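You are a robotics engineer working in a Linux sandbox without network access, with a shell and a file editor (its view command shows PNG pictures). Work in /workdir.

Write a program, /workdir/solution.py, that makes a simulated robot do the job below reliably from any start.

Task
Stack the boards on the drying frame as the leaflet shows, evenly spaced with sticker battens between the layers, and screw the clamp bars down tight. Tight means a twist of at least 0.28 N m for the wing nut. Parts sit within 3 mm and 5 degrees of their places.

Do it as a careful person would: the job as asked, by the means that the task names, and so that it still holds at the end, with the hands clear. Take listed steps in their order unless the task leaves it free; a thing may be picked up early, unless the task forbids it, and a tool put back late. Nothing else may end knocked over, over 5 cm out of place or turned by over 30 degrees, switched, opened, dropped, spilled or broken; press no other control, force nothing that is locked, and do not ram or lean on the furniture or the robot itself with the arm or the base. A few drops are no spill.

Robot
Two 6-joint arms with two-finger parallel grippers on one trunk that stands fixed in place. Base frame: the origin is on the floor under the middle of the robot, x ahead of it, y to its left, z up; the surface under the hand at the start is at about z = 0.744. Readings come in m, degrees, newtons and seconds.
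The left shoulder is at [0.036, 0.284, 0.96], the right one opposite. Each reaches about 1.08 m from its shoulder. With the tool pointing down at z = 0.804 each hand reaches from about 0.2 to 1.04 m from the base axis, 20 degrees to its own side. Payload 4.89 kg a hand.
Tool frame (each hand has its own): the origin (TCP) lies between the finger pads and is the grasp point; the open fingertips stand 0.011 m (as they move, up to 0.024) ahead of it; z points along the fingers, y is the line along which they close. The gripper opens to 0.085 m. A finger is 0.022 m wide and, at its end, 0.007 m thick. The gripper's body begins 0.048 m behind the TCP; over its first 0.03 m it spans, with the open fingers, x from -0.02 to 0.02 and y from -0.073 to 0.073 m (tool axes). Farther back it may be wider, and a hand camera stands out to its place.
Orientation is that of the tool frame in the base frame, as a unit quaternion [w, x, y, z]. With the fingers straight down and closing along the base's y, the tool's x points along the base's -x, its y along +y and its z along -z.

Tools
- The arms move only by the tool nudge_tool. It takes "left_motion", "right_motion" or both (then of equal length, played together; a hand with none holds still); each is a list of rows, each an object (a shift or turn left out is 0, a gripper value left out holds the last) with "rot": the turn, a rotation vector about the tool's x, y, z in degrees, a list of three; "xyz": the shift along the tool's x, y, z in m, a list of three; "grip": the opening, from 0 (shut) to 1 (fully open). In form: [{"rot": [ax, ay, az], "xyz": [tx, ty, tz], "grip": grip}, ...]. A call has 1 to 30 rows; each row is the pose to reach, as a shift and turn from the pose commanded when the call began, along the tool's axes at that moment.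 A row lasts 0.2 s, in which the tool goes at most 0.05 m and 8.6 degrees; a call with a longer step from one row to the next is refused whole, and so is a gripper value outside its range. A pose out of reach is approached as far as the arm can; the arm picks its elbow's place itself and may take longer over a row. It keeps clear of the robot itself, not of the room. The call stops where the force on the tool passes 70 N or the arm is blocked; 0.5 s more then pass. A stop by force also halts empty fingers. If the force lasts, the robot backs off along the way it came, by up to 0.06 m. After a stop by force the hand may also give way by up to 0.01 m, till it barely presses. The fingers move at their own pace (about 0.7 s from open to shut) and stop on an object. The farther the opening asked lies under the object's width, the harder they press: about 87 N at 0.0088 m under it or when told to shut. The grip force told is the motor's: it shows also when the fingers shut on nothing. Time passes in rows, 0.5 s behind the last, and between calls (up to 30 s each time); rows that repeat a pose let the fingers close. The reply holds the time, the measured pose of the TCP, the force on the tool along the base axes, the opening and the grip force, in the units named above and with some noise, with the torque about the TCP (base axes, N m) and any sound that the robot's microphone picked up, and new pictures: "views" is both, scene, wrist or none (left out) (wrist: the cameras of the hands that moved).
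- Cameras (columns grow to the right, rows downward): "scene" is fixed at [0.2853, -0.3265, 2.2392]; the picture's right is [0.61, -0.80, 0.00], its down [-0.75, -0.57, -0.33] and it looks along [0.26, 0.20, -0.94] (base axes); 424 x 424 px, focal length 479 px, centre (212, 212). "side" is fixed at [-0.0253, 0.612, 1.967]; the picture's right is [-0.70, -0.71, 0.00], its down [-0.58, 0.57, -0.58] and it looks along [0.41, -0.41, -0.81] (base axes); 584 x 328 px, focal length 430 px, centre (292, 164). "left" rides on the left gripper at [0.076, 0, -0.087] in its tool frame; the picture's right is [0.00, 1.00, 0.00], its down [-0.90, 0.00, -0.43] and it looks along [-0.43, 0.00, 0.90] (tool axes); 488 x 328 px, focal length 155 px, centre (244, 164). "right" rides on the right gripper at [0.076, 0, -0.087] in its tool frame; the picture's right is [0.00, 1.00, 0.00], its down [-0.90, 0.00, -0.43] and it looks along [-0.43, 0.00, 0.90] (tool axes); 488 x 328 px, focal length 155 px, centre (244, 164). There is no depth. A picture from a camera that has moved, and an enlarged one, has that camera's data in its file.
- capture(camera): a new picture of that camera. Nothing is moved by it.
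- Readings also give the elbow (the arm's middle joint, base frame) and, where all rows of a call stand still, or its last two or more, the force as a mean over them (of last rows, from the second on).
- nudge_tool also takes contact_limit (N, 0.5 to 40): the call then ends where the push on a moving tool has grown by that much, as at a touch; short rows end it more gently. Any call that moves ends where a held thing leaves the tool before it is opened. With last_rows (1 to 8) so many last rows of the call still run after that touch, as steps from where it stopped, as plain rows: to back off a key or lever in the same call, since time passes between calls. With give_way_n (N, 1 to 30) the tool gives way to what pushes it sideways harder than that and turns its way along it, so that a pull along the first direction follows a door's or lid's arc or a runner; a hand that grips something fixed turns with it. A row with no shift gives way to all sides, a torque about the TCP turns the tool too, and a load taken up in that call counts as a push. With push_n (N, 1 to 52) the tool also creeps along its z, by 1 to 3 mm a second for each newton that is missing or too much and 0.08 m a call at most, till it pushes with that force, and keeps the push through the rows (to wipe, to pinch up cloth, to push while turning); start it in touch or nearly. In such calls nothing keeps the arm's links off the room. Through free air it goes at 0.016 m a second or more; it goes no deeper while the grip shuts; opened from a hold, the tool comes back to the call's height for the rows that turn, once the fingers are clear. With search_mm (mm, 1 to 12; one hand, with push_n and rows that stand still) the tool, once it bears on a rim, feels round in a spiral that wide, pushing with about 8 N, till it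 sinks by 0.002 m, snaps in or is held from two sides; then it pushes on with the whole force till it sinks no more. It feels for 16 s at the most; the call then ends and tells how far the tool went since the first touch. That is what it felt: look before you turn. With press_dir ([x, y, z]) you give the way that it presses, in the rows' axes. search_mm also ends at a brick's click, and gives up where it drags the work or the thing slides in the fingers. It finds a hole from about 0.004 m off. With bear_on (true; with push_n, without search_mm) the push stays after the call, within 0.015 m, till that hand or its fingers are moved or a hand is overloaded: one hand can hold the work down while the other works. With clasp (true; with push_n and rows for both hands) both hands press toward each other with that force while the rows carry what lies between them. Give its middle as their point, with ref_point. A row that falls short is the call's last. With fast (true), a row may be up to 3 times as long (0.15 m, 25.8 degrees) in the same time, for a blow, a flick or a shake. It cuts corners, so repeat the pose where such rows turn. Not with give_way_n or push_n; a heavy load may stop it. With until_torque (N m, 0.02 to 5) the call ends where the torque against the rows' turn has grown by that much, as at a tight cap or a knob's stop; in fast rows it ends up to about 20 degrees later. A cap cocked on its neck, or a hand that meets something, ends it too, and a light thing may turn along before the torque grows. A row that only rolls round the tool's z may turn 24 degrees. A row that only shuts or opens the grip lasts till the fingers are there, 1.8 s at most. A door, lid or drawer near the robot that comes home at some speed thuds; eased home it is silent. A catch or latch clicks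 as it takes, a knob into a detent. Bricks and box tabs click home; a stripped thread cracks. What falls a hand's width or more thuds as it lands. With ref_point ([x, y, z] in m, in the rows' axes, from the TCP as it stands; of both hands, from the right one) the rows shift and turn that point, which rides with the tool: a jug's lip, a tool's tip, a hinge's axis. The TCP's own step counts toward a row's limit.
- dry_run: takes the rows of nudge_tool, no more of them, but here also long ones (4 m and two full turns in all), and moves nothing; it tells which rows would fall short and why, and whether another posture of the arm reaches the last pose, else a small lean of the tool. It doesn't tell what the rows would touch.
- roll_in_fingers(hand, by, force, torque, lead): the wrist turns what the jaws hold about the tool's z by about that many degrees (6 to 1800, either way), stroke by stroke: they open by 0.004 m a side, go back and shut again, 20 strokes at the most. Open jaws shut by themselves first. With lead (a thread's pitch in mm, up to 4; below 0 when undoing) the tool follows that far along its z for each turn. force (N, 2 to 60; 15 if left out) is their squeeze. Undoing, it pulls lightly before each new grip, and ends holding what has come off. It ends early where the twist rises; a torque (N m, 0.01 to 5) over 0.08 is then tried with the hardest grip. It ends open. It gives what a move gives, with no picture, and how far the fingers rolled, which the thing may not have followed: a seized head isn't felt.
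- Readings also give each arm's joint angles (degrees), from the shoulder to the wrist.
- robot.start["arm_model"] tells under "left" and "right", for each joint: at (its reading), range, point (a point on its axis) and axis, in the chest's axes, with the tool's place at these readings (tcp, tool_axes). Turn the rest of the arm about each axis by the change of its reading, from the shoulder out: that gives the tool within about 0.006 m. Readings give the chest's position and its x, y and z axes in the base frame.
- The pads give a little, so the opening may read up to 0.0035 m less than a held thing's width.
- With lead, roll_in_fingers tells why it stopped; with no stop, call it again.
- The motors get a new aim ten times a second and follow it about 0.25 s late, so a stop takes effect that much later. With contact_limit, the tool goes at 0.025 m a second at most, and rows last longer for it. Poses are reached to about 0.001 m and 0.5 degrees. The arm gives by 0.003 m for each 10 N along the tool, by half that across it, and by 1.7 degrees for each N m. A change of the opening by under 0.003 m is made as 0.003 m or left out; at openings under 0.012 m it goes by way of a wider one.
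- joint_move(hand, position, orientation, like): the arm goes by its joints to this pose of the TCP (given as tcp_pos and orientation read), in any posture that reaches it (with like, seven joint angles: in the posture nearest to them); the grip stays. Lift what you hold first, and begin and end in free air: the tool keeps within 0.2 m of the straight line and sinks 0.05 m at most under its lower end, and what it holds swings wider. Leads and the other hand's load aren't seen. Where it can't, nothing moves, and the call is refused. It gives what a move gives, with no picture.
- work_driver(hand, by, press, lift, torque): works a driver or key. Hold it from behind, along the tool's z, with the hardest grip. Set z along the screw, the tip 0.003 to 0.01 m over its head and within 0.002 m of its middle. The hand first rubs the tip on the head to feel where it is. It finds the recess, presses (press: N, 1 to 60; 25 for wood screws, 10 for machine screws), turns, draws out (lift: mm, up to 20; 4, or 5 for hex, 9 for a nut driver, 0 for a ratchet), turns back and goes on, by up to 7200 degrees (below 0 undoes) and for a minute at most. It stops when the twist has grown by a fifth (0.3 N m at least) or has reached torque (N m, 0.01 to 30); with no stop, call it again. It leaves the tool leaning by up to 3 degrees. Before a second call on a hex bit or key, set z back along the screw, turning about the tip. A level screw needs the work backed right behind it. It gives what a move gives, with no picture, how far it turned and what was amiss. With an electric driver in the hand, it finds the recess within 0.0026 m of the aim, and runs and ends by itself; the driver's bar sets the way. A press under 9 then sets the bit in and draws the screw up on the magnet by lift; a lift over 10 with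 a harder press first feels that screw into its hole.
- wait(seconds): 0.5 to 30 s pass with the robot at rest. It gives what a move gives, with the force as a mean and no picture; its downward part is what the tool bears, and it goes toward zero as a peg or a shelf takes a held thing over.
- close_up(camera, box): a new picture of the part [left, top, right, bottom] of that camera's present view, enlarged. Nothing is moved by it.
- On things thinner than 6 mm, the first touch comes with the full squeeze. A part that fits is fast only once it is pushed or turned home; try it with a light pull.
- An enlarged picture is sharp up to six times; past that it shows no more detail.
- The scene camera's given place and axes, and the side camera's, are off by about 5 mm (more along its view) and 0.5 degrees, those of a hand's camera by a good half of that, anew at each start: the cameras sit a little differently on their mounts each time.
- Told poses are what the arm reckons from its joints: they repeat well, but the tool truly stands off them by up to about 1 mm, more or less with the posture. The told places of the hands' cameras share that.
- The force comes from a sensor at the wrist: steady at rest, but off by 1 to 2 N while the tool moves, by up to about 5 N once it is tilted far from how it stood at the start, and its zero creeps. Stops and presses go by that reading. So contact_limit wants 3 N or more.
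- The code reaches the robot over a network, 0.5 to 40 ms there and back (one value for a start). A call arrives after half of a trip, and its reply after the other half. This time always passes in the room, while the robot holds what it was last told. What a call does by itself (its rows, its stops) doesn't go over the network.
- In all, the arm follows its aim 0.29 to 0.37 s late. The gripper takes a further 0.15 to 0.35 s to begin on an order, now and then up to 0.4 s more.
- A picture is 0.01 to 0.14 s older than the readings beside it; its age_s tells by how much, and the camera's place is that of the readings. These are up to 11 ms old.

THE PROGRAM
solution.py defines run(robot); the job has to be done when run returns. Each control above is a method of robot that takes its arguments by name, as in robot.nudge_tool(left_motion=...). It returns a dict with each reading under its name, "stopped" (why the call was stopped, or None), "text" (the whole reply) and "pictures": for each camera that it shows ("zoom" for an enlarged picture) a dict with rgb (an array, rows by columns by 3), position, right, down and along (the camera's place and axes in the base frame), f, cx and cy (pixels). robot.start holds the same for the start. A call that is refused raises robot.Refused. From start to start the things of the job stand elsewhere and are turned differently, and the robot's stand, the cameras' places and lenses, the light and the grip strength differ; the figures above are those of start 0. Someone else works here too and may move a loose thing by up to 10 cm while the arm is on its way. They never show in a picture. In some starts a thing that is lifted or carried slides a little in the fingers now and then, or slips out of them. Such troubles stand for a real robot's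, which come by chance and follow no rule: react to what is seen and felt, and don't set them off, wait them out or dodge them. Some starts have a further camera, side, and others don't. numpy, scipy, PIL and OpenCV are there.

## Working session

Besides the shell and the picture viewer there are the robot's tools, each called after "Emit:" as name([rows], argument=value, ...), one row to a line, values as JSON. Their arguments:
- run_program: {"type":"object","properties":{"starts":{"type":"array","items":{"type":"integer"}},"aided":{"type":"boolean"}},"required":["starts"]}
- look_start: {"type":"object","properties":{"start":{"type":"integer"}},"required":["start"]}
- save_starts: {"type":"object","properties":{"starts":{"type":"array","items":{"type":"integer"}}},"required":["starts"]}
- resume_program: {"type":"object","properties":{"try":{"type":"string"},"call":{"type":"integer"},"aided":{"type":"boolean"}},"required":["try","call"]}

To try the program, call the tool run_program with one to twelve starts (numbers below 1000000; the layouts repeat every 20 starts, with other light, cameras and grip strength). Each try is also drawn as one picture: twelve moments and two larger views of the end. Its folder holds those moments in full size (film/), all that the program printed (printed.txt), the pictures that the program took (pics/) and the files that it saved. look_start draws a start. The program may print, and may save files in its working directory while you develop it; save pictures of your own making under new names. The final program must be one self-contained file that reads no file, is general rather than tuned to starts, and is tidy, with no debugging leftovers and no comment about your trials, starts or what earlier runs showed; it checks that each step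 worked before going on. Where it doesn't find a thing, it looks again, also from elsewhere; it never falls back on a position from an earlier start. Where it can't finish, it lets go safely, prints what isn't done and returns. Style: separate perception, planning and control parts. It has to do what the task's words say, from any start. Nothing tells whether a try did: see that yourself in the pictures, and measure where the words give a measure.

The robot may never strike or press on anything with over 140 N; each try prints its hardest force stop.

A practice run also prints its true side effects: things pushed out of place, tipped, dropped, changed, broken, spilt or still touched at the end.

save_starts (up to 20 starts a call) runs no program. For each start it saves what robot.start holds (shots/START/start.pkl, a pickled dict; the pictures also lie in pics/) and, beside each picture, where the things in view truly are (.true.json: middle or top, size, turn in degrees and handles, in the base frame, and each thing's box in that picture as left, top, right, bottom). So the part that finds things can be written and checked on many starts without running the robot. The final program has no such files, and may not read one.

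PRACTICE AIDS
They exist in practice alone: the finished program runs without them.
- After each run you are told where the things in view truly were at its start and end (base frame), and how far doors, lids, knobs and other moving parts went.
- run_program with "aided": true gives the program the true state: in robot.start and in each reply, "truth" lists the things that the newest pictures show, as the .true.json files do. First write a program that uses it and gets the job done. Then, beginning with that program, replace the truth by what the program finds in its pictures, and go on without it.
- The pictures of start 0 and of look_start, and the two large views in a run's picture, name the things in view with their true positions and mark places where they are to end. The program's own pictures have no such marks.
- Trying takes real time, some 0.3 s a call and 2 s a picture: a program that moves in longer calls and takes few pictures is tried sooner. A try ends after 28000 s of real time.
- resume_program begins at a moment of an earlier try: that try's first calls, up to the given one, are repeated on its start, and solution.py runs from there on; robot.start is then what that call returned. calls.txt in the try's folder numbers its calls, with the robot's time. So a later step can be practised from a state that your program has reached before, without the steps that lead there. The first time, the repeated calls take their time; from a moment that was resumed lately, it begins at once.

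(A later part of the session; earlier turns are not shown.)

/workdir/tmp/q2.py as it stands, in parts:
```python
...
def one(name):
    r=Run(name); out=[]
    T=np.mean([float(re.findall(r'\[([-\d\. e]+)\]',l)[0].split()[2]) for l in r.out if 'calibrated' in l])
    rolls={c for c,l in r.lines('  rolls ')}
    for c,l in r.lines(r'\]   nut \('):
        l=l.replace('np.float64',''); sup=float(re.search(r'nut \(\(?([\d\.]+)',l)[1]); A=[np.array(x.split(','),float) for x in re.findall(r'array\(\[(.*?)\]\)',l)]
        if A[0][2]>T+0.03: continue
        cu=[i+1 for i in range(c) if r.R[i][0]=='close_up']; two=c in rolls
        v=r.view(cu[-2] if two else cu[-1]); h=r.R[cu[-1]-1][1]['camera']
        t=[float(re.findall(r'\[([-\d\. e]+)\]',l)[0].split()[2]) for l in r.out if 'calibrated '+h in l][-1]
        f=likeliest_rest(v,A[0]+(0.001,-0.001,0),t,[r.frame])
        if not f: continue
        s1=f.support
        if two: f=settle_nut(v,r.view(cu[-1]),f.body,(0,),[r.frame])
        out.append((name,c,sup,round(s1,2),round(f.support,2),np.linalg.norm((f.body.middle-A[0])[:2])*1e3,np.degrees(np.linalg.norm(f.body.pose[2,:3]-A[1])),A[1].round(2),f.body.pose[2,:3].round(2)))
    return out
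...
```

```bash
cd /workdir; grep -an "SLOT\|SETBACK\|GIVEUP" runs/044_start425/out.txt | cut -c1-140; tail -42 runs/044_start425/out.txt | sed 's/np.float64//g; s/  */ /g' | cut -c1-170
```

```text
5:[41 84s] SLOT 0 dark board
18:[68 162s] SLOT 1 dark board
31:[94 208s] SLOT 2 dark board
35:[102 227s] SETBACK the dark board is no longer where it was [ 0.4949 -0.484   0.8012]
36:[102 227s] SLOT 2 dark board
52:[133 273s] SLOT 3 sticker batten
67:[160 316s] SLOT 4 sticker batten
83:[186 361s] SLOT 5 orange board
95:[213 411s] SLOT 6 orange board
111:[259 512s] SLOT 7 orange board
123:[301 632s] SETBACK the orange board is no longer where it was [0.5638 0.2931 0.8027]
124:[301 632s] SLOT 7 orange board
204:[424 940s] GIVEUP no orange board was found that the fingers can get at
[380 831s] fallen orange board 0.62 0.78 0.0 [0.4291 0.1705 0.1625] [ 0.4927 -0.6342 0.5959]
[380 831s] fallen orange board 0.61 0.65 0.62 [0.5285 0.2103 0.0646] [ 0.4613 -0.6199 0.6347]
[380 831s] TRACED orange board None
[382 839s] frame 0.89 0.84 [ 0.2 -0.1 0. ]mm [0. 0. 0.02]deg
[382 839s] RESULT orange board 1.0 1.0 [-0.4 -0.3 0. ]mm [ 0. 0. -0.08]deg 1.0
[382 839s] RESULT orange board 0.99 1.0 [-0. 0.5 0. ]mm [ 0. 0. -0.25]deg 1.0
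[390 857s] fallen orange board 0.21 0.39 0.0 [0.3485 0.4481 0.0086] [-0.0011 -0.0007 1. ]
[390 857s] fallen orange board 0.92 0.94 0.93 [0.5571 0.3287 0.0057] [-0.0137 -0.0008 0.9999]
[390 857s] fallen orange board 0.61 0.66 0.62 [0.5161 0.1045 0.1255] [-0.3891 0.1535 0.9083]
[390 857s] fallen orange board 0.58 0.53 0.57 [0.5307 0.2875 0.0538] [0.4099 0.0248 0.9118]
[390 857s] TRACED orange board None
[396 871s] fallen orange board 0.19 0.45 0.0 [0.7515 0.4545 0.0094] [ 0.0059 -0.0017 1. ]
[396 871s] fallen orange board 1.0 1.0 1.0 [0.5551 0.3287 0.0088] [-0.0002 -0.0114 0.9999]
[396 871s] fallen orange board 1.0 1.0 1.0 [0.5551 0.3287 0.0088] [0.0002 0.0114 0.9999]
[396 871s] fallen orange board 0.77 0.69 0.48 [0.6122 0.1277 0.1117] [-0.837 -0.1693 0.5203]
[402 885s] fallen orange board 0.34 0.24 0.29 [0.6113 0.1259 0.1105] [-0.8401 -0.1666 0.5162]
[402 885s] fallen orange board 0.98 1.0 0.47 [0.555 0.3286 0.0084] [ 0.0013 -0.0132 0.9999]
[402 885s] fallen orange board 0.64 1.0 0.0 [ 0.6175 -0.033 0.0367] [-0.2178 0.9151 0.3394]
[402 885s] fallen orange board 0.76 0.88 0.38 [ 0.563 -0.0273 0.0736] [-0.1049 -0.0186 0.9943]
[402 885s] TRACED orange board None
[408 900s] fallen orange board 0.26 1.0 0.0 [0.75 0.1242 0.0088] [ 0.0016 -0.0018 1. ]
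[408 900s] fallen orange board 1.0 1.0 1.0 [0.5553 0.3283 0.0091] [0.001 0.0146 0.9999]
[408 900s] fallen orange board 0.92 1.0 0.93 [ 0.6312 -0.0161 0.087 ] [-0.0026 0.0084 1. ]
[408 900s] fallen orange board 0.94 1.0 0.95 [ 0.5697 -0.0283 0.087 ] [-0.0016 -0.0061 1. ]
[408 900s] TRACED orange board None
[410 908s] frame 0.89 0.83 [-0.3 -0.5 0. ]mm [0. 0. 0.09]deg
[410 908s] RESULT orange board 1.0 1.0 [-0.1 -0.2 0. ]mm [ 0. 0. -0.06]deg 1.0
[410 908s] RESULT orange board 1.0 1.0 [0. 0.6 0. ]mm [ 0. 0. -0.2]deg 1.0
[416 918s] fallen orange board 0.24 0.36 0.0 [0.3871 0.1155 0.0089] [0.0002 0.0011 1. ]
[416 918s] fallen orange board 0.51 0.65 0.54 [0.4738 0.3726 0.0717] [ 0.5864 -0.5197 0.6213]
[416 918s] fallen orange board 0.71 0.57 0.68 [ 0.5817 -0.0537 0.0783] [ 0.29 -0.6771 0.6764]
[416 918s] fallen orange board 0.83 1.0 0.0 [ 0.6044 0.2062 -0.0037] [-0.0208 0.697 0.7168]
[422 932s] fallen orange board 0.31 0.32 0.17 [0.4731 0.3699 0.0738] [ 0.5873 -0.5153 0.6241]
[422 932s] fallen orange board 0.99 1.0 0.99 [0.5552 0.3289 0.0082] [ 0.0035 -0.0062 1. ]
[422 932s] fallen orange board 0.36 0.52 0.3 [0.5648 0.1376 0.128 ] [-0.6785 -0.5179 0.521 ]
[422 932s] fallen orange board 0.37 0.27 0.03 [0.558 0.1003 0.0819] [ 0.63 -0.6139 0.4755]
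[422 932s] TRACED orange board None
[424 940s] frame 0.88 0.86 [0.4 0.1 0. ]mm [ 0. 0. -0.04]deg
[424 940s] RESULT orange board 1.0 1.0 [-0.5 -0.3 0. ]mm [ 0. 0. -0.06]deg 1.0
[424 940s] RESULT orange board 1.0 1.0 [-0.1 0.5 0. ]mm [ 0. 0. -0.17]deg 1.0
[424 940s] GIVEUP no orange board was found that the fingers can get at
[426 950s] END real 976 cpu 205
```

```bash
cd /workdir && cat src/h_scout.py
```

```text
# ======================================================================================
# Perception on the move: bringing the cameras to where they are needed
# ======================================================================================

TOLERANCES = (0.0016, 1.5), (0.0021, 2.5), (0.0026, 3.5), (0.003, 5.0)  # distances and angles; the last is the task's
GAP_DEPTHS = (0, 0.0025, 0.005, 0.0075)  # how far a nut may have sunk between two boards
SWEEP = [(x, side * y) for side in (-1, 1) for x, y in ((0.35, 0.45), (0.75, 0.45), (0.75, 0.12), (0.38, 0.12))]


class Scout:
    """Keeps the bench's picture of the work up to date."""

    def __init__(self, robot, bench, rig):
        self.bench, self.rig = bench, rig
        self.scene = Camera(robot, "scene")
        self.palette = Palette()
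        self.level = 0.0  # the height of the uppermost layer of boards that has been begun
        self.faults = Counter()  # how often the part in each slot was found out of place

    def lookouts(self):
        """Views with the area that they cover: first the scene camera's, then those of a sweep with each hand."""
        self.rig.park(*self.rig.arms)
        yield self.scene.tiles(), WORK_AREA
        for spot in np.c_[SWEEP, np.full(len(SWEEP), self.bench.table)]:
            arm = self.rig.arms_by_distance(spot)[0]
            self.rig.hover(arm, spot, 0.36, 180)
            yield [arm.camera.view_of(spot[None], 0.35)], area_round(spot, 0.4)

    def survey(self):
        bench = self.bench
        for count, (views, area) in enumerate(self.lookouts()):
            fit = find_frame(views, area, bench.table)
            if fit and fit.support > 0.5:
                break
        else:
            raise Setback("the drying frame was not found")
        bench.frame = fit.body
        self.calibrate_hands()
        if count == 0:
            self.scene.correction = shift(*(bench.frame.position - fit.body.position) @ views[0].pose[:3, :3])
        views, area = next(self.lookouts())
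        self.locate_leaflet()
        finds = find_planks(views, area, bench.table, self.palette, bench.stack)
        self.palette.learn([find for find in finds if find.merit > 0.22])
        self.scan(views, area, BATTEN)
        bodies = bench.loose + [bench.frame]
        bench.outline = cv2.convexHull(np.float32(np.vstack([body.corners[:, :2] for body in bodies])))
        self.scan(views, area, NUT)
        log("loose", [(b.kind.name[:3], b.position[:2].round(2).tolist()) for b in bench.loose])

    def locate_leaflet(self):
        """Looks for the leaflet with the scene camera, and if need be with the hands' cameras."""
        bench = self.bench
        for camera in [self.scene] + [arm.camera for arm in self.rig.arms]:
            if camera.arm:
                outward = tool_down(bench.frame.position + (0.12, 0, 0.45), 180) @ turn(y=-25)
                self.rig.travel(camera.arm, camera.arm.reach.within(outward))
            view = camera.view_of(bench.frame.corners, 0.5)
            fit = find_leaflet(view, area_round(bench.frame.position, 0.45), bench.table)
            log("leaflet", camera.name, fit and (round(fit.support, 2), delta(bench.frame.pose, fit.body.pose)))
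            if fit and fit.support > 0.8:
                bench.fixtures = [fit.body]
                return
        print("The leaflet was not seen near the frame.")

    def calibrate_hands(self):
        """Calibrates both hands' cameras, and makes them agree on the table's height."""
        bench = self.bench
        heights = [self.calibrate(arm) for arm in self.rig.arms]
        bench.table = np.mean(heights)
        bench.frame = bench.frame.carried_by(shift(z=bench.table - heights[-1]))
        for arm, height in zip(self.rig.arms, heights):
            arm.camera.correction = shift(*(height - bench.table) * arm.camera.mount[2, :3]) @ arm.camera.correction

    def calibrate(self, arm):
        """Finds how a hand's camera sits on its mount, and with that the frame's place; returns the table's height."""
        bench, side, views = self.bench, arm.reach.side, []
        for yaw, pitch, distance, aside in ((-80, 0, 0.24, 0), (0, 0, 0.27, 0.12), (0, -22, 0.22, 0),
                                            (0, 0, 0.19, -0.08), (80, 20, 0.21, 0), (80, -18, 0.24, 0)):
            pose = tool_down(bench.frame.position + 0.06 * UP, 180 + side * yaw) @ turn(y=pitch)
            self.rig.travel(arm, arm.reach.within(pose @ shift(-0.02, side * aside, -distance)))
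            views.append(arm.camera.view_of(bench.frame.corners, 0.02))
        fit = find_frame(views[1:2], area_round(bench.frame.position, 0.3), bench.table)
        fit = fit and calibrate_camera(views, fit.body)
        if not fit or fit.support < 0.7:
            raise Setback(f"the {arm.name} hand's views of the frame disagree")
        log("calibrated", arm.name, fit.support, fit.body.position, heading(fit.body.pose[:, 0]), fit.correction[:3, 3], rotation_vector(fit.correction))
        arm.camera.correction = arm.camera.correction @ fit.correction
        bench.frame, bench.table = fit.body, fit.body.position[2]
        return bench.table

    def locate_frame(self, arm):
        """Measures the frame's place anew from where the hand is; returns the view."""
        bench = self.bench
        view = arm.camera.view_of(bench.frame.corners, 0.02)
        view.screens += [arm.held] if arm.load else []
        view.screens += [body for body in bench.strays if body.kind is not NUT]
        for guess in self.frame_guesses(view):
            whole = refit(view, Body(stack_shape(tuple(bench.filled)), guess), freedom_of(0.003, 0, 1))
            parts = [body.carried_by(whole.body.pose) for body in bench.filled.values()]
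            fit = fit_edges([view], Body(FRAME, whole.body.pose), freedom_of(0.0007, 0, 0.2), parts, search=False)
            log("  frame", round(whole.support, 2), round(fit.support, 2), delta(bench.frame.pose, fit.body.pose))
            if whole.support + fit.support > (0.95 if flat_distance(fit.body.pose, bench.frame.pose) < 0.005 else 1.3):
                bench.frame = fit.body
                return view
        raise Setback("the frame is not where it was")

    def frame_guesses(self, view):
        """Where the frame was, where its strips show it, and, as boards may hide them, turned or shifted a bit."""
        last = self.bench.frame
        yield last.pose
        fit = find_frame([view], area_round(last.position, 0.35), self.bench.table)
        if fit:
            yield fit.body.pose @ turn(z=180 * (fit.body.pose[:3, 0] @ last.pose[:3, 0] < 0))
        for angle, rod in itertools.product((-10, -20), RODS):
            yield last.pose @ turn_about(np.array([*rod, 0]), angle * UP)
        for distance in (0.03, 0.06, 0.09):
            yield from (shift(*offset) @ last.pose for offset in circle(distance, count=round(200 * distance)))

    def sight_rod(self, arm, slot):
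        """Corrects the frame's place by the tip of the rod under the hand; tells whether the tip was seen."""
        bench = self.bench
        tip = Body(ROD_TIP, bench.frame.pose @ shift(*slot.position[:2], ROD_TOP))
        fit = fit_edges([arm.camera.view_of(tip.corners, 0.02)], tip, freedom_of(0.0012))
        log("  rod", round(fit.support, 2), delta(tip.pose, fit.body.pose))
        if fit.support > 0.68:
            bench.frame = bench.frame.carried_by(shift(*fit.body.position - tip.position))
        return fit.support > 0.68

    def scan(self, views, area, kind):
        """Finds the nuts, or else all timber, on an area of the table, and notes what has come or gone."""
        bench = self.bench
        if kind is NUT:
            timber = [body for body in bench.loose if body.kind is not NUT]
            finds = find_nuts(views, area, bench.table, bench.stack + bench.fixtures + timber, bench.is_near)
        else:
            finds = find_planks(views, area, bench.table, self.palette, bench.stack + bench.strays)
        sure = [find.body for find in finds if find.sure]

        def stays(body):
            if (body.kind is NUT) != (kind is NUT):
                return True
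            inside = ((body.corners[:, :2] > area[0] + 0.02) & (body.corners[:, :2] < area[1] - 0.02)).all()
            gone = (inside and share_shown(views, body, bench.stack) > 0.95
                    and not any(overlap(body, find.body) for find in finds)
                    and fit_edges(views, body, freedom_of(0.001, 0.001), bench.stack).support < 0.7)
            return not gone and not any(overlap(body, other) for other in sure)

        bench.loose = sure + [body for body in bench.loose if stays(body)]
        return finds

    def candidates(self, slot):
        """The parts for a slot, each freshly measured from close by: first loose ones, then any that lie askew."""
        bench = self.bench
        for hint in self.hints(slot):
            arm = self.rig.arms_by_distance(hint.position, bench.target(slot).position)[0]
            with suppress(OutOfReach):
                body = self.inspect_nut(arm, hint) if hint.kind is NUT else self.inspect_timber(arm, hint)
                if body:
                    yield body
        for spot in [bench.frame.position[:2]] + (SWEEP if slot.kind is not NUT else []):
            bench.strays.append(part(slot.kind, shift(*spot, bench.table)))
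            yield from self.trace_strays()

    def hints(self, slot):
        """Where parts for a slot were last seen, the handiest first, and then where a new search shows some.

        Doubtful finds come after the sure ones. If a nut is still wanted then, anything small is worth a close look.
        """
        def bother(body):
            cramped = any(room_between(body, other) < 0.013 for other in bench.neighbours(body))
            return flat_distance(body.pose, self.rig.working.pose) + cramped + 2 * (bench.misses_on(body) > 1)

        bench, doubtful = self.bench, []
        known = [body for body in bench.loose if body.kind is slot.kind and bench.is_near(body.position)]
        yield from sorted(known, key=bother)
        for views, area in self.lookouts():
            for find in (find for find in self.scan(views, area, slot.kind) if find.body.kind is slot.kind):
                log("SEARCH", find.body.position.round(2), round(find.merit, 2), find.whole)
                if find.sure and bench.is_near(find.body.position):
                    yield find.body
                else:
                    doubtful.append(find)
        yield from (find.body for find in without_overlaps(doubtful))
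        for views, area in self.lookouts() if slot.kind is NUT else ():
            spots = filter(bench.is_near, small_things(views, area, bench.table, bench.stack + bench.fixtures))
            yield from (resting_nut(spot, 0, ON_SIDE, bench.table) for spot in itertools.islice(spots, 4))

    def trace_strays(self):
        """Finds where the strays lie now, and returns them, uppermost first. Those flat on the table become loose."""
        bench, traced = self.bench, []
        for _ in range(8):
            stray = next((body for body in bench.strays if body not in traced), None)
            if stray:
                trace = self.trace_nut if stray.kind is NUT else self.trace_timber
                traced.append(trace(self.rig.arms_by_distance(stray.position)[0], stray))
        return sorted((body for body in traced if body in bench.strays + bench.loose), key=lambda body: -body.middle[2])

    def views_round(self, arm, body):
        """Views of a piece of timber's whereabouts from three sides, or from as near there as the hand gets."""
        yaw = heading(body.pose[:, 0])
        for aside, ahead in ((0.14, 0.04), (-0.14, 0.04), (0, 0.15)):
            spot = apply(shift(*body.position[:2], self.bench.table) @ turn(z=yaw), (0, aside, 0))
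            with suppress(OutOfReach):
                self.rig.hover(arm, spot, 0.34, yaw, back=-ahead)
            yield arm.camera.view_of(np.array([(*body.position[:2], self.bench.table + 0.05)]), 0.27)

    def trace_timber(self, arm, stray):
        """Looks for a piece of timber, and checks what it may have knocked aside."""
        bench, guess = self.bench, stray
        bench.forget(stray)
        for _ in range(2):
            views, known = list(self.views_round(arm, guess)), bench.neighbours(guess, 0.8)
            find = find_fallen_plank(views, guess, area_round(guess.position, 0.32), bench.table, self.palette, known)
            if not 0.25 < find.merit < 0.85:
                break
            guess = find.body
        body = find.body if find.merit > 0.68 else None
        log("TRACED", stray.kind.name, body and (body.middle - (0, 0, bench.table), body.pose[2, :3]))
        if body:
            (bench.loose if body.top < bench.table + body.kind.height + 0.004 else bench.strays).append(body)
        for other in [other for other in known if other in bench.loose and other.kind is not NUT]:
            others = bench.neighbours(other)
            fit = fit_edges(views, other, freedom_of(0.002, 0, 1), others)
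            if share_shown(views, other, others) > 0.7 and flat_distance(other.pose, stray.pose) < 0.2:
                bench.forget(other)
                (bench.loose if fit.support > 0.65 else bench.strays).append(fit.body)
        if room_between(stray.carried_by(shift(z=bench.table - stray.bottom)), bench.frame) < 0.03:
            self.audit(arm)
        return body

    def trace_nut(self, arm, stray):
        """Returns a nut that lies on top of the stack; if there is none, it is on a rod or on the table."""
        bench = self.bench
        bench.forget(stray)
        bench.loose.append(resting_nut(stray.position, 0, ON_SIDE, bench.table))
        height = stray.position[2] - bench.table
        if flat_distance(stray.pose, bench.frame.pose) > 0.25 or height < SLOTS[-1].bottom - 0.03:
            return None
        self.rig.hover(arm, bench.frame.position, ROD_TOP + 0.22)
        view = self.locate_frame(arm)
        for slot in bench.open_slots:
            if slot.kind is NUT and self.nut_on_rod(arm, slot, np.clip(height, slot.position[2], ROD_TOP - 0.002)):
                return None
        for kind in (PALE, BAR):
            floors = [bench.target(slot) for slot in SLOTS if slot.kind is kind]
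            for find in find_nuts([view], area_round(bench.frame.position, 0.25), floors[0].top, bench.stack,
                                  lambda spot: min(body.clearance(spot[None])[0] for body in floors) < 0.02):
                nut = None if bench.is_screwed_on(find.body) else self.measure_nut(arm, find.body, GAP_DEPTHS)
                if nut and not bench.is_screwed_on(nut):
                    bench.strays.append(nut)
                    return nut
        return None

    def inspect_timber(self, arm, hint):
        for margin in (0.04, 0.13, 0.04):
            self.rig.hover(arm, hint.position, 0.26, heading(hint.pose[:, 0]))
            view = arm.camera.view_of(hint.corners, margin)
            finds = self.scan([view], area_round(hint.position, 0.24 + margin), hint.kind)
            finds = [find for find in finds if find.body.kind is hint.kind]
            if finds:
                find = min(finds, key=lambda find: flat_distance(find.body.pose, hint.pose))
                log("  inspect", hint.kind.name, hint.position, "->", find.body.position, round(heading(find.body.pose[:, 0]), 1), round(find.merit, 2), find.whole)
                if find.whole and flat_distance(find.body.pose, hint.pose) < 0.03:
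                    return find.body
                hint = find.body
            elif margin > 0.1:
                return None
        self.bench.loose = [body for body in self.bench.loose if not overlap(body, hint)]
        return self.trace_timber(arm, hint)

    def inspect_nut(self, arm, hint):
        self.hover_by_nut(arm, hint, 0.04, 0.22)
        finds = self.scan([arm.camera.view_of(hint.corners, 0.12)], area_round(hint.position, 0.16), NUT)
        guesses = [find.body for find in finds]
        guesses += [] if any(overlap(hint, guess) for guess in guesses) else [hint]
        for guess in sorted(guesses, key=lambda guess: flat_distance(guess.pose, hint.pose)):
            nut = self.measure_nut(arm, guess)
            self.bench.forget(guess)
            if nut:
                self.bench.loose.append(nut)
                return nut
        return None

    def hover_by_nut(self, arm, nut, aside, height):
        """Brings the camera to that side of a nut which is turned away from the frame."""
        away = heading(nut.position - self.bench.frame.position)
        self.rig.hover(arm, nut.position + apply(turn(z=away), (aside, 0, 0)), height, away + 90, back=height / 4)

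    def measure_nut(self, arm, guess, sinkings=(0,)):
        """A nut near a guess as a steep and a slanting close-up show it, or None."""
        others = self.bench.stack
        self.hover_by_nut(arm, guess, 0.04, 0.22)
        view = arm.camera.view_of(guess.corners, 0.025)
        fit = likeliest_rest(view, guess.middle, guess.bottom, others)
        if fit and fit.support > 0.55 and (len(sinkings) > 1 or fit.body.pose[2, 2] < 0.7 or fit.support < 0.9):
            self.hover_by_nut(arm, fit.body, 0.16, 0.18)
            fit = settle_nut(view, arm.camera.view_of(fit.body.corners, 0.02), fit.body, sinkings, others)
        log("  nut", fit and (round(fit.support, 2), fit.body.middle, fit.body.pose[2, :3], delta(guess.pose, fit.body.pose)))
        return fit.body if fit and fit.support > 0.7 else None

    def confirm(self, arm, body):
        """Makes sure, from just over a part, that it still lies where it was measured."""
        view = arm.camera.view_of(body.corners, 0.02)
        freedom = freedom_of(0.001, 0.001) if body.kind is NUT else (0.001, 0.002, 0.001, 1, 0.3, 0.5)
        fit = fit_edges([view], body, freedom, self.bench.neighbours(body))
        log("  still there", round(fit.support, 2), round(fit.end_support, 2), delta(body.pose, fit.body.pose))
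        if fit.support < 0.45 or fit.end_support < 0.25 or flat_distance(fit.body.pose, body.pose) > 0.003:
            raise Setback(f"the {body.kind.name} is no longer where it was")

    def check_load(self, arm):
        """Measures how the load sits in the fingers; returns how far any corner of it has slid.

        Edges in the background can feign a slide, so the places where it sat before are tried as well.
        """
        if arm.load.kind is not NUT:
            arm.load = squared_up(arm.load, arm.gap)
        held = arm.held
        view = arm.camera.view_of(held.points, 0.015)
        freedom = (0.002, 0.0003, 0.002, 1, 6, 3) if held.kind is NUT else (0.003, 0.0005, 0.002, 0.3, 2, 0.3)
        fits = [fit_edges([view], load.carried_by(arm.pose), freedom) for load in arm.former_loads]
        fit = max(fits + [refit(view, held, freedom)], key=lambda fit: fit.quality)
        log("  load", round(fit.support, 2), round(fit.end_support, 2), delta(held.pose, fit.body.pose), "gap", arm.gap)
        slide, rise = np.linalg.norm(fit.body.corners - held.corners, axis=1).max(), fit.body.middle[2] - held.middle[2]
        if fit.support < (0.92 if rise > 0.006 else 0.55):
            return 0.0
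        if slide > 0.004:
            arm.former_loads.append(arm.load)
        arm.load = fit.body.carried_by(inverse(arm.pose))
        return slide

    def audit(self, arm, final=False):
        """Checks the uppermost boards and what lies on them; parts out of place count as strays."""
        bench = self.bench
        self.level = max([self.level] + [slot.position[2] for slot in bench.filled if slot.kind in BOARDS])
        self.rig.hover(arm, bench.frame.position, self.level + 0.25)
        view = self.locate_frame(arm)
        for slot in [slot for slot in bench.filled if slot.position[2] >= self.level and slot.kind is not NUT]:
            target = bench.target(slot)
            others = [bench.frame] + [bench.target(other) for other in bench.filled if other is not slot]
            if share_shown([view], target, others) < 0.5:
                continue
            fit = refit(view, target, (0.003, 0.002, 0, 0, 0, 1), others)
            log("  RESULT", slot.kind.name, round(fit.support, 2), round(fit.end_support, 2), delta(target.pose, fit.body.pose), round(share_shown([view], target, others), 2))
            limits = TOLERANCES[-1] if final else self.tolerance(slot)
            if fit.support < 0.55 or fit.end_support < 0.3 or np.greater(offset_from(target, fit.body), limits).any():
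                del bench.filled[slot]
                bench.strays.append(fit.body)
                self.faults[slot] += 1

    def tolerance(self, slot):
        """Boards are held to less than the task allows, the more so while they are easily and usefully laid anew."""
        if slot.kind not in BOARDS:
            return TOLERANCES[-1]
        covered = any(other.position[2] > slot.position[2] for other in self.bench.filled)
        return TOLERANCES[min(self.faults[slot] + covered, len(TOLERANCES) - 1)]

    def nut_on_rod(self, arm, slot, height):
        """Notes and returns the nut that stands on a slot's rod at about that height, if there is one."""
        bench = self.bench
        expected = part(NUT, bench.frame.pose @ shift(*slot.position[:2], height))
        others = [bench.target(other) for other in bench.filled if other is not slot]
        view = arm.camera.view_of(expected.corners, 0.025)
        fit = max((refit(view, expected.at(expected.pose @ turn(z=yaw)), freedom_of(0.001, 0, 12), others)
                   for yaw in range(0, 180, 36)), key=lambda fit: fit.support)
        log("  nut on rod", round(fit.support, 2), delta(expected.pose, fit.body.pose))
        if fit.support < 0.7 or flat_distance(fit.body.pose, expected.pose) > 0.006:
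            return None
        bench.filled[slot] = fit.body.carried_by(inverse(bench.frame.pose))
        return fit.body
```

```bash
cd /workdir; sed -n '1,4p;95,165p' runs/044_start425/out.txt | grep -av "RESULT\|~ \| load \| frame " | sed 's/np.float64//g; s/  */ /g' | cut -c1-420 | awk '{print substr($0,1,(NR<5)?420:150)}'
```

```text
[19 38s] calibrated right 0.8915700624587343 [ 0.6304 -0.0159 0.7326] 101.31543679116926 [ 0.0014 -0.0006 0.0022] [-0.1936 0.2165 0.3316]
[34 73s] calibrated left 0.8998849962444105 [ 0.6309 -0.0159 0.7332] 101.43369182414553 [-0.0003 0.0016 -0.0035] [-0.215 0.2769 0.0817]
[41 84s] leaflet scene (1.0, '[ -24.5 -227.9 10.7]mm [-0.15 -0.37 1. ]deg')
[41 84s] loose [('win', [0.47, -0.03]), ('win', [0.44, 0.07]), ('win', [0.48, -0.18]), ('win', [0.43, -0.23]), ('dar', [0.63, 0.32]), ('dar', [0.48, -0.44]), ('dar', [0.33, 0.29]), ('pal', [0.46, 0.32]), ('cla', [0.87, -0.22]), ('pal', [0.7, 0.33]), ('cla', [0.83, -0.32]), ('pal', [0.57, -0.39]), ('sti', [0.69, -0.36]), ('sti', [0.78, -0.33]), ('sti', [0.73, -0.34]), ('sti', [0.65, -0.41])]
[213 411s] SLOT 6 orange board
[230 460s] SEARCH [0.55 0.33 0.73] 0.13 False
[232 466s] SEARCH [0.76 0.39 0.73] 0.63 True
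[234 473s] inspect orange board [0.7629 0.3867 0.7329] -> [0.7631 0.3865 0.7329] 97.9 0.62 False
[236 476s] inspect orange board [0.7631 0.3865 0.7329] -> [0.7631 0.3864 0.7329] 97.9 0.62 True
[237 476s] grasp 0.01 left [0.05 0. 0.0282] [ 0. 0. -1.] 0.056 room 0.0095 roll 95
[239 482s] still there 1.0 1.0 [ 0.4 -0.2 0.2]mm [-0.07 0.02 0.03]deg
[254 505s] seat 0.0004 [ 0.2 -0.6 1.7] [-0.16 -0.04 -0.02] [ 0.1 0.4 -0.4]mm [-0. -0.41 0.14]deg
[259 512s] SLOT 7 orange board
[276 562s] SEARCH [0.55 0.33 0.73] 0.13 False
[282 580s] SEARCH [0.56 0.33 0.73] 0.45 False
[284 587s] inspect orange board [0.5551 0.3285 0.7329] -> [0.5551 0.3284 0.7329] 106.1 0.68 False
[294 612s] fallen orange board 0.31 0.46 0.0 [ 0.6226 -0.0161 0.0088] [ 0.0016 -0. 1. ]
[294 612s] fallen orange board 0.87 1.0 0.9 [0.5788 0.2449 0.0109] [-0.0099 -0.0024 0.9999]
[294 612s] TRACED orange board (array([0.5788, 0.2449, 0.0109]), array([-0.0099, -0.0024, 0.9999]))
[299 625s] grasp 0.0 left [0.05 0. 0.0282] [ 0.005 -0.0089 -0.9999] 0.056 room 0.0107 roll 75
[301 632s] still there 0.84 0.04 [-0.1 -0.5 -0.4]mm [ 0.04 -0.04 0.31]deg
[301 632s] SETBACK the orange board is no longer where it was [0.5638 0.2931 0.8027]
[301 632s] SLOT 7 orange board
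[322 686s] SEARCH [0.55 0.33 0.73] 0.13 False
[328 704s] SEARCH [0.56 0.33 0.73] 0.45 False
[330 711s] inspect orange board [0.5553 0.3283 0.7329] -> [0.5551 0.3284 0.7329] 106.1 0.66 False
[340 736s] fallen orange board 0.26 0.4 0.02 [ 0.6228 -0.0173 0.0094] [-0.0032 0.0008 1. ]
[340 736s] fallen orange board 0.99 0.97 0.99 [ 0.6315 -0.0163 0.086 ] [-0.0078 -0.0161 0.9998]
[340 736s] fallen orange board 0.99 1.0 0.99 [ 0.5692 -0.0285 0.0874] [-0.0013 -0.0181 0.9998]
[340 736s] fallen orange board 0.9 1.0 0.92 [0.5794 0.2437 0.0102] [-0.008 -0.0075 0.9999]
[340 736s] TRACED orange board None
[348 754s] fallen orange board 0.3 0.38 0.0 [ 0.3553 -0.4533 0.0094] [0.0057 0.003 1. ]
[348 754s] fallen orange board 0.84 1.0 0.35 [ 0.4992 -0.0998 0.1536] [-0.4203 0.4401 0.7935]
[348 754s] fallen orange board 0.71 0.81 0.0 [ 0.528 -0.1337 0.1318] [ 0.4638 -0.4059 0.7875]
[348 754s] fallen orange board 0.83 0.9 0.0 [ 0.5104 -0.142 0.1537] [ 0.4859 -0.3997 0.7772]
[354 768s] fallen orange board 0.36 0.4 0.13 [ 0.5011 -0.0939 0.1527] [-0.4222 0.443 0.7909]
[354 768s] fallen orange board 0.98 1.0 0.39 [ 0.572 -0.0288 0.0836] [0.0228 0.0371 0.9991]
[354 768s] fallen orange board 0.75 0.71 0.0 [ 0.6455 -0.0186 0.06 ] [-0.1402 -0.3079 0.941 ]
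[354 768s] fallen orange board 0.66 0.44 0.62 [0.5498 0.0925 0.0902] [-0.5688 -0.5055 0.6488]
[354 768s] TRACED orange board None
[360 783s] fallen orange board 0.23 0.31 0.0 [ 0.7552 -0.4493 0.0083] [-0.0088 0.0005 1. ]
[360 783s] fallen orange board 0.51 0.58 0.22 [ 0.6693 -0.1719 0.1042] [ 0.5836 -0.7883 0.1947]
[360 783s] fallen orange board 0.45 0.55 0.24 [ 0.5857 -0.1977 0.1365] [-0.7395 -0.1903 0.6457]
[360 783s] fallen orange board 0.75 0.82 0.76 [ 0.5896 -0.1515 0.107 ] [-0.7994 0.0717 0.5965]
[366 797s] fallen orange board 0.38 0.38 0.38 [ 0.584 -0.1496 0.1063] [-0.8072 0.0677 0.5863]
[366 797s] fallen orange board 0.73 0.57 0.17 [ 0.5677 -0.0337 0.0668] [ 0.1553 -0.0233 0.9876]
[366 797s] fallen orange board 0.81 0.94 0.0 [ 0.635 -0.0164 0.0749] [0.082 0.0413 0.9958]
[366 797s] fallen orange board 1.0 1.0 0.05 [0.5862 0.0216 0.0298] [ 0.2587 -0.0471 0.9648]
[366 797s] TRACED orange board None
[372 813s] fallen orange board 0.35 1.0 0.0 [ 0.7515 -0.1208 0.0087] [-0.0009 0.0001 1. ]
[372 813s] fallen orange board 0.98 0.91 0.96 [ 0.6312 -0.0162 0.0872] [-0.0014 -0.024 0.9997]
[372 813s] fallen orange board 0.99 1.0 0.99 [ 0.5695 -0.0284 0.0875] [-0.0002 0.0182 0.9998]
[372 813s] fallen orange board 0.99 1.0 0.99 [ 0.5695 -0.0284 0.0875] [ 0.0002 -0.0182 0.9998]
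[372 813s] TRACED orange board None
[380 831s] fallen orange board 0.27 0.42 0.0 [ 0.3856 -0.1206 0.0088] [-0.0016 -0.0002 1. ]
[380 831s] fallen orange board 1.0 1.0 0.0 [ 0.5931 -0.0204 0.0594] [ 0.1406 -0.5194 0.8429]
[380 831s] fallen orange board 0.62 0.78 0.0 [0.4291 0.1705 0.1625] [ 0.4927 -0.6342 0.5959]
[380 831s] fallen orange board 0.61 0.65 0.62 [0.5285 0.2103 0.0646] [ 0.4613 -0.6199 0.6347]
```

```bash
cd /workdir && sed -n 1,260p src/e_find.py
```

```text
# ======================================================================================
# Perception: finding things
# ======================================================================================

WORK_AREA = np.array([(0.12, -0.85), (1.15, 0.85)])


class TopMap:
    """A level plane as pictures show it, seen from straight above, in logarithmic colours."""

    def __init__(self, views, area, height, cell, others=()):
        self.origin, self.height, self.cell = np.array(area[0]), height, cell
        x, y = np.meshgrid(*(np.arange(low, high, cell) for low, high in zip(*area)))
        self.points = np.dstack([x, y, np.full_like(x, height)])
        total, count = np.zeros(self.points.shape, np.float32), np.zeros(x.shape, np.float32)
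        coarse = self.points[1::3, 1::3]
        for view in views:
            shown = view.shows(coarse.reshape(-1, 3), others).reshape(coarse.shape[:2])
            shown = cv2.resize(shown.astype(np.float32), x.shape[::-1]) > 0.9
            total += view.sample(view.project(self.points.reshape(-1, 3)).reshape(*x.shape, 2)) * shown[..., None]
            count += shown
        self.known = count > 0
        self.colours = np.log(np.maximum(total, 0) / np.maximum(count, 1)[..., None] + 8)
        self.table_colour = commonest(self.colours[self.known]) if self.known.any() else np.zeros(3)
        self.colours = ((self.colours - self.table_colour) * self.known[..., None]).astype(np.float32)

    def colour_beside(self, bodies):
        """The colour of the table near these bodies, clear of their shadows."""
        points, colours = self.points[self.known][::7], self.colours[self.known][::7]
        gaps = np.min([body.clearance(points) for body in bodies] + [np.ones(len(points))], axis=0)
        beside = (gaps > 0.015) & (gaps < 0.08)
        return self.table_colour + (commonest(colours[beside]) if beside.any() else 0)

    def scan(self, feature, score, least, step=2.0):
        """The places where a pattern of boxes scores well, best first, as (score, pose).

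        The score gets a function for the feature's mean over a box (x, y, length, width) of the pattern.
        """
        rows, columns = feature.shape
        best, best_yaw = np.full(feature.shape, -np.inf, np.float32), np.zeros(feature.shape)
        for yaw in np.arange(0, 180, step):
            warp = cv2.getRotationMatrix2D((columns / 2, rows / 2), yaw, 1)
            size = (np.abs(warp[:, :2]) @ (columns, rows)).astype(int)
            warp[:, 2] += (size - (columns, rows)) / 2
            scores = score(self.box_means(cv2.warpAffine(feature, warp, tuple(size))))
            scores = cv2.warpAffine(scores, warp, (columns, rows), flags=cv2.WARP_INVERSE_MAP | cv2.INTER_LINEAR)
            best_yaw[scores > best] = yaw
            best = np.maximum(best, scores)
        return [(best[at], shift(*self.points[at]) @ turn(z=best_yaw[at])) for at in self.peaks(best, least, 0.02)]

    def box_means(self, feature):
        rows, columns = feature.shape
        rim = int(0.2 / self.cell)

        @lru_cache(maxsize=None)
        def blurred(*size):
            means = cv2.blur(feature, tuple(int(side / self.cell / 2) * 2 + 1 for side in size))
            return cv2.copyMakeBorder(means, rim, rim, rim, rim, cv2.BORDER_CONSTANT)

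        def mean(x, y, length, width):
            column, row = rim + round(x / self.cell), rim + round(y / self.cell)
            return blurred(length, width)[row:row + rows, column:column + columns]

        return mean

    def peaks(self, scores, least, apart):
        tops = (scores == ndimage.maximum_filter(scores, int(2 * apart / self.cell))) & (scores > least)
        return sorted(zip(*np.nonzero(tops)), key=lambda at: -scores[at])


def commonest(colours):
    """The colour that most of the others lie close to."""
    colours = colours[::max(1, len(colours) // 1500)]
    tints = np.c_[colours[:, 0] - colours[:, 1], colours[:, 1] - colours[:, 2], colours[:, 1] / 6]
    close = cdist(tints, tints) < 0.04
    return colours[close[close.sum(1).argmax()]].mean(0)


def area_round(position, radius):
    return np.array([position[:2] - radius, position[:2] + radius])


def find_frame(views, area, table):
    """Finds the frame by its two green strips."""
    def strips(mean):
        pieces = [mean(x, y, 0.055, 0.03) - np.maximum(mean(x, y - 0.04, 0.055, 0.02), mean(x, y + 0.04, 0.055, 0.02))
                  for x in (-0.055, 0, 0.055) for y in (-STRIP_Y, STRIP_Y)]
        return (np.min(pieces, axis=0) + np.mean(pieces, axis=0)) / 2

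    top = TopMap(views, area, table + STRIP_TOP, 0.004)
    fits = []
    for _, pose in top.scan(top.colours[..., 1] - top.colours[..., 0], strips, 0.08, step=3.0)[:3]:
        fit = fit_edges(views, Body(FRAME, shift(z=-STRIP_TOP) @ pose), freedom_of(0.006, 0.008, 2.0))
        fits.append(fit_edges(views, fit.body, freedom_of(0.003, 0.005, 0.7)))
    return max(fits, key=lambda fit: fit.support, default=None)


def find_leaflet(view, area, table):
    """Finds the leaflet, which roughly faces the robot, by its blank margin."""
    def margin(scale, yaw):
        points = spots[:, None] + apply(turn(z=yaw), middle + scale * (LEAFLET.points[::5] - middle))
        return view.project(points.reshape(-1, 3)).reshape(len(spots), -1, 2)

    def is_in_view(body):
        edges = LEAFLET.edges_seen_from(apply(inverse(body.pose), view.eye))
        return view.shows(body.points[edges]).sum() > 0.4 * len(LEAFLET.points)

    spots = np.array(list(itertools.product(*(np.arange(low, high, 0.012) for low, high in zip(*area)), [table])))
    middle, fits = LEAFLET.corners.mean(0), []
    for yaw in range(58, 123, 4):
        inside, outside = (np.log(np.maximum(view.sample(margin(scale, yaw))[..., 2], 0) + 8) for scale in (0.95, 1.07))
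        blots = np.minimum(np.abs(inside - np.median(inside, axis=1, keepdims=True)), 0.2)
        cut_off = (np.abs(margin(1, yaw) / view.size - 0.5) > 0.5).any(2)
        best = spots[np.argmax((np.clip(inside - outside, -0.1, 0.15) - 0.7 * blots - 0.2 * cut_off).mean(1))]
        fits.append(refit(view, Body(LEAFLET, shift(*best) @ turn(z=yaw)), freedom_of(0.005, 0.004, 1.5, 0.3)))
    return max((fit for fit in fits if is_in_view(fit.body)), key=lambda fit: fit.support, default=None)


def plank_score(kind):
    """Scores a rectangle of the kind's size that is more like wood than what lies all round it."""
    third, core = kind.length / 3 - 0.004, kind.width - 0.008

    def score(mean):
        sides = [mean(x, 0, third, core) - mean(x, side * (kind.width / 2 + 0.007), third, 0.006)
                 for x in (-third, 0, third) for side in (-1, 1)]
        ends = [mean(end * (kind.length / 2 - 0.007), 0, 0.008, core)
                - mean(end * (kind.length / 2 + 0.008), 0, 0.008, core) for end in (-1, 1)]
        sides, ends = (sum(np.log(np.maximum(step, 0.02)) for step in steps) / len(steps) for steps in (sides, ends))
        return np.exp(0.55 * sides + 0.45 * ends)

    return score


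def top_face(body):
    return face_grid(body, -0.005, body.kind.height, 3)


def share_shown(views, body, others=()):
    points = face_grid(body, 0.004, body.kind.height, 2)
    return np.any([view.shows(points, others) for view in views], axis=0).mean()


def colours_at(views, points, others=()):
    colours = [view.sample(view.project(points)[None])[0][view.shows(points, others)] for view in views]
    return np.log(np.maximum(np.vstack(colours), 0) + 8)


def share_like(colours, colour):
    off = colours - colour
    return np.mean((np.abs(off[:, 0] - off[:, 2]) < 0.15) & (np.abs(off[:, 0]) < 0.2))


def both_ends_seen(views, body, colour, others=()):
    """Whether the wood's colour is seen to stop just where the body does."""
    def colours_across(x, heights):
        points = [(x, y, z) for y in np.linspace(-0.007, 0.007, 7) for z in heights]
        return colours_at(views, apply(body.pose, points), others)

    for end in (-1, 1):
        inside = colours_across(end * (body.kind.length / 2 - 0.006), [body.kind.height])
        outside = colours_across(end * (body.kind.length / 2 + 0.006), [0, body.kind.height])
        if not (len(inside) and len(outside) and share_like(inside, colour) > 0.6 > share_like(outside, colour)):
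            return False
    return True


class Palette:
    """Tells the kinds of timber apart by their size and by their tint: their colour beside the table's."""
    TINT = np.array([[1, 1, 1], [0, -1, 0], [-1, 0, 0]])  # red less blue, red less green, red
    SCATTER = np.array([0.09, 0.04, 0.11])
    WOODS = {"dark": (0.35, 0.23, -0.06), "orange": (0.43, 0.19, 0.42), "pale": (0.11, 0.0, 0.42)}

    def __init__(self):
        self.tints = {kind: np.array(self.WOODS[kind.wood]) for kind in BOARDS + (BATTEN, BAR)}

    def oddness(self, kind, tint):
        return np.linalg.norm((tint - self.tints[kind]) / self.SCATTER, axis=-1)

    def kind_like(self, kind, tint):
        return min(BOARDS, key=lambda board: self.oddness(board, tint)) if kind in BOARDS else kind

    def suits(self, kind, tints):
        """Which tints are more like the kind's than like other wood's, or the table's in light and shade."""
        rivals = [tint for other, tint in self.tints.items() if other.wood != kind.wood] + [(0, 0, 0), (0, 0, -0.4)]
        limit = np.min([np.linalg.norm((tints - rival) / self.SCATTER, axis=-1) for rival in rivals], axis=0)
        return self.oddness(kind, tints) < np.minimum(limit, 5)

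    def learn(self, finds):
        """Shifts all tints together till they suit the finds, and then takes each kind's from its own finds."""
        def misfit(offset):
            return sum(min(self.oddness(self.kind_like(find.body.kind, find.tint - offset), find.tint - offset), 4)
                       for find in finds)

        offset = min((find.tint - tint for find in finds for tint in self.tints.values()), key=misfit, default=0)
        kinds = [self.kind_like(find.body.kind, find.tint - offset) for find in finds]
        for kind, tint in self.tints.items():
            own = [find.tint for find, like in zip(finds, kinds) if like is kind]
            self.tints[kind] = np.median(own + [tint + offset], axis=0)


@dataclass
class Find:
    body: Body
    merit: float
    whole: bool = True
    tint: np.ndarray = None

    @property
    def sure(self):
        return self.whole and self.merit > 0.2


def find_planks(views, area, table, palette, others=()):
    """The pieces of timber that lie on the table, best first."""
    top = TopMap(views, area, table + 0.017, 0.0025, others)
    lightness, redness = (top.colours @ np.float32(weights) for weights in ((1.6, 0, -1), (1.9, -1.3, -0.5)))
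    finds = []
    for kind, feature in ((PALE, lightness), (BATTEN, lightness), (DARK, redness), (BAR, redness)):
        for score, pose in top.scan(feature, plank_score(kind), 0.14)[:20]:
            guess = part(kind, shift(z=-0.017) @ pose)
            if share_shown(views, guess, others) > 0.6:
                fit = fit_edges(views, guess, (0.003, 0.0015, 0, 0, 0, 0.8), others)
                colours = colours_at(views, top_face(fit.body), others)
                colour = np.median(colours, axis=0)
                if share_like(colours, colour) > 0.8:
                    merit = score * np.sqrt(fit.support) * share_like(colours, colour) ** 2
                    whole = both_ends_seen(views, fit.body, colour, others)
                    finds.append(Find(fit.body, merit, whole, colour @ Palette.TINT))
    table_tint = top.colour_beside([find.body for find in without_overlaps(finds)]) @ Palette.TINT
    for find in finds:
        find.tint = find.tint - table_tint
        find.body = part(palette.kind_like(find.body.kind, find.tint), find.body.pose)
    return without_overlaps([find for find in finds if palette.oddness(find.body.kind, find.tint) < 4.5])


def without_overlaps(finds):
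    kept = []
    for find in sorted(finds, key=lambda find: -find.merit):
        if not any(overlap(find.body, other.body) for other in kept):
            kept.append(find)
    return kept


class WoodCloud:
    """Where in space several pictures of how likely each pixel is to show a piece of timber agree on one."""

    def __init__(self, views, likelihoods, kind, table):
        self.views, self.kind, self.table, self.ridges = views, kind, table, []
        for view, wood in zip(views, likelihoods):
            width = kind.width * view.focal / (view.eye[2] - table)
            self.ridges.append(cv2.GaussianBlur(wood, (0, 0), width / 4) - 0.8 * cv2.GaussianBlur(wood, (0, 0), width))

    def density(self, points):
        return np.mean([ndimage.map_coordinates(ridges, view.project(points.reshape(-1, 3)).T[::-1], order=0)
                        for view, ridges in zip(self.views, self.ridges)], axis=0).reshape(points.shape[:-1])

    def best_line_in(self, low, high):
        random = np.random.default_rng(0)
```

```bash
cd /workdir && ls runs/044_start425/pics | wc -l; ls runs/044_start425/pics | grep png | sed -n '1,30p' | tr '\n' ' '; cat dev/rv.py; cat dev/replay.py; grep -n close_up runs/044_start425/calls.txt | sed -n '12,20p' | cut -c1-150
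```

```text
350
000_left.png 000_right.png 000_scene.png 000_side.png 005_zoom.png 006_zoom.png 007_zoom.png 008_zoom.png 012_zoom.png 015_zoom.png 017_zoom.png 019_zoom.png 022_zoom.png 024_zoom.png 031_zoom.png 034_zoom.png 036_zoom.png 038_zoom.png 041_zoom.png 043_zoom.png 047_zoom.png 048_zoom.png 049_zoom.png 050_zoom.png 051_zoom.png 054_zoom.png 060_zoom.png 065_zoom.png 067_zoom.png 069_zoom.png exec(open('/workdir/dev/off.py').read())
import re
def log(*a): print(*a)
def delta(a,b):
    d=inverse(a)@b; return f'{np.round(d[:3,3]*1000,1)}mm {np.round(rotation_vector(d),2)}deg'
class Run:
    def __init__(s,name):
        s.dir=f'/workdir/runs/{name}'; s.S,s.R=pickle.load(open(s.dir+'/rec.pkl','rb')); s.out=open(s.dir+'/out.txt').read().split('\n')
        F=sorted(glob.glob(s.dir+'/pics/*_zoom.png'),key=lambda f:int(f.split('/')[-1].split('_')[0]))
        idx=[i+1 for i,r in enumerate(s.R) if r[0]=='close_up' and not isinstance(r[2],str)]
        s.F=dict(zip(idx,F[-len(idx):])); s.corr={'scene':np.eye(4)}
        for l in s.out:
            if 'calibrated' in l:
                a=[np.array(x.split(),float) for x in re.findall(r'\[([-\d\. e]+)\]',l)]
                s.corr[l.split()[3]]=shift(*a[1])@turn(*a[2]); s.table=a[0][2]
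                s.frame=Body(FRAME,shift(*a[0])@turn(z=float(re.findall(r'\] (-?[\d\.]+) \[',l)[0])))
    def tool(s,call,h=None):
        n,k,r=s.R[call-1]; h=h or k['camera']
        while f'{h}_tcp_pos' not in r: call-=1; r=s.R[call-1][2]
        w,x,y,z=r[f'{h}_orientation']; return make_pose(r[f'{h}_tcp_pos'],Rotation.from_quat([x,y,z,w]).as_matrix()),r[f'{h}_finger_gap']
    def view(s,call):
        n,k,r=s.R[call-1]; p=dict(r['pictures']['zoom']); p['rgb']=cv2.imread(s.F[call])[:,:,::-1]; h=k['camera']; sc=[]
        if h!='scene': t,g=s.tool(call); sc=[Body(jaws_shape(round(g,3)),t)]
        return View(p,s.corr[h],sc)
    def lines(s,pat): return [(int(l[1:].split()[0]),l) for l in s.out if re.search(pat,l)]
#!/usr/bin/env python3
"""replay.py RUN CALL : replays a run with its own solution.py up to a call and saves the job's state to tmp/state.pkl"""
import sys,pickle,glob,cv2,importlib.util,io,gc
class Stop(BaseException): pass
class Replay:
    replaying=True
    class Refused(Exception): pass
    def __init__(s,run,upto=10**9,live=None):
        s.start,s.R=pickle.load(open(run+'/rec.pkl','rb')); s.n=0; s.k=0; s.upto=upto; s.live=live
        if live: s.Refused=live.Refused; s.replaying=False
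        s.F=sorted(glob.glob(run+'/pics/*_zoom.png'),key=lambda f:int(f.split('/')[-1].split('_')[0]))
        s.F=s.F[-sum(r[0]=='close_up' and not isinstance(r[2],str) for r in s.R):]
    def __getattr__(s,name):
        def f(**k):
            if s.n>=min(s.upto,len(s.R)):
                if s.live: return getattr(s.live,name)(**k)
                raise Stop()
            n,_,r=s.R[s.n]; s.n+=1
            assert n==name,(s.n,n,name)
            if isinstance(r,str): raise s.Refused(r)
            if n=='close_up':
                r=dict(r); r['pictures']={'zoom':dict(r['pictures']['zoom'],rgb=cv2.imread(s.F[s.k])[:,:,::-1].copy())}; s.k+=1
            return r
        return f
def replay(run,call,source=None,out=None):
    spec=importlib.util.spec_from_file_location('old',source or run+'/solution.py'); m=importlib.util.module_from_spec(spec); sys.modules['old']=m; spec.loader.exec_module(m)
    m._OUT=out or io.StringIO(); jobs=[]
    init=m.Job.__init__
    def spy(self,robot): jobs.append(self); init(self,robot)
    m.Job.__init__=spy
    try: m._run(m._Rec(Replay(run,call)))
    except Stop: pass
    return m,jobs[0]
if __name__=='__main__':
    run=glob.glob('/workdir/runs/'+sys.argv[1])[0]; call=int(sys.argv[2])
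    m,job=replay(run,call)
    b=job.bench
    S=dict(start=Replay(run).start,frame=b.frame.pose,table=b.table,loose=[(x.kind.name,x.pose) for x in b.loose],strays=[(x.kind.name,x.pose) for x in b.strays],
           filled=[(m.SLOTS.index(s),x.pose) for s,x in b.filled.items()],
           corr={c.name:c.correction for c in [job.scout.scene]+[a.camera for a in job.rig.arms]},aims={a.name:a.aim for a in job.rig.arms},
           tints={k.name:v for k,v in job.scout.palette.tints.items()},table_top=b.outline)
    pickle.dump(S,open('/workdir/tmp/state.pkl','wb')); print(m._OUT.getvalue()[-600:])
26:26 61.5 s close_up
28:28 64.0 s close_up
30:30 66.3 s close_up
32:32 70.3 s close_up
34:34 73.0 s close_up
37:37 84.5 s close_up
38:38 84.6 s close_up
39:39 84.6 s close_up
40:40 84.6 s close_up
```

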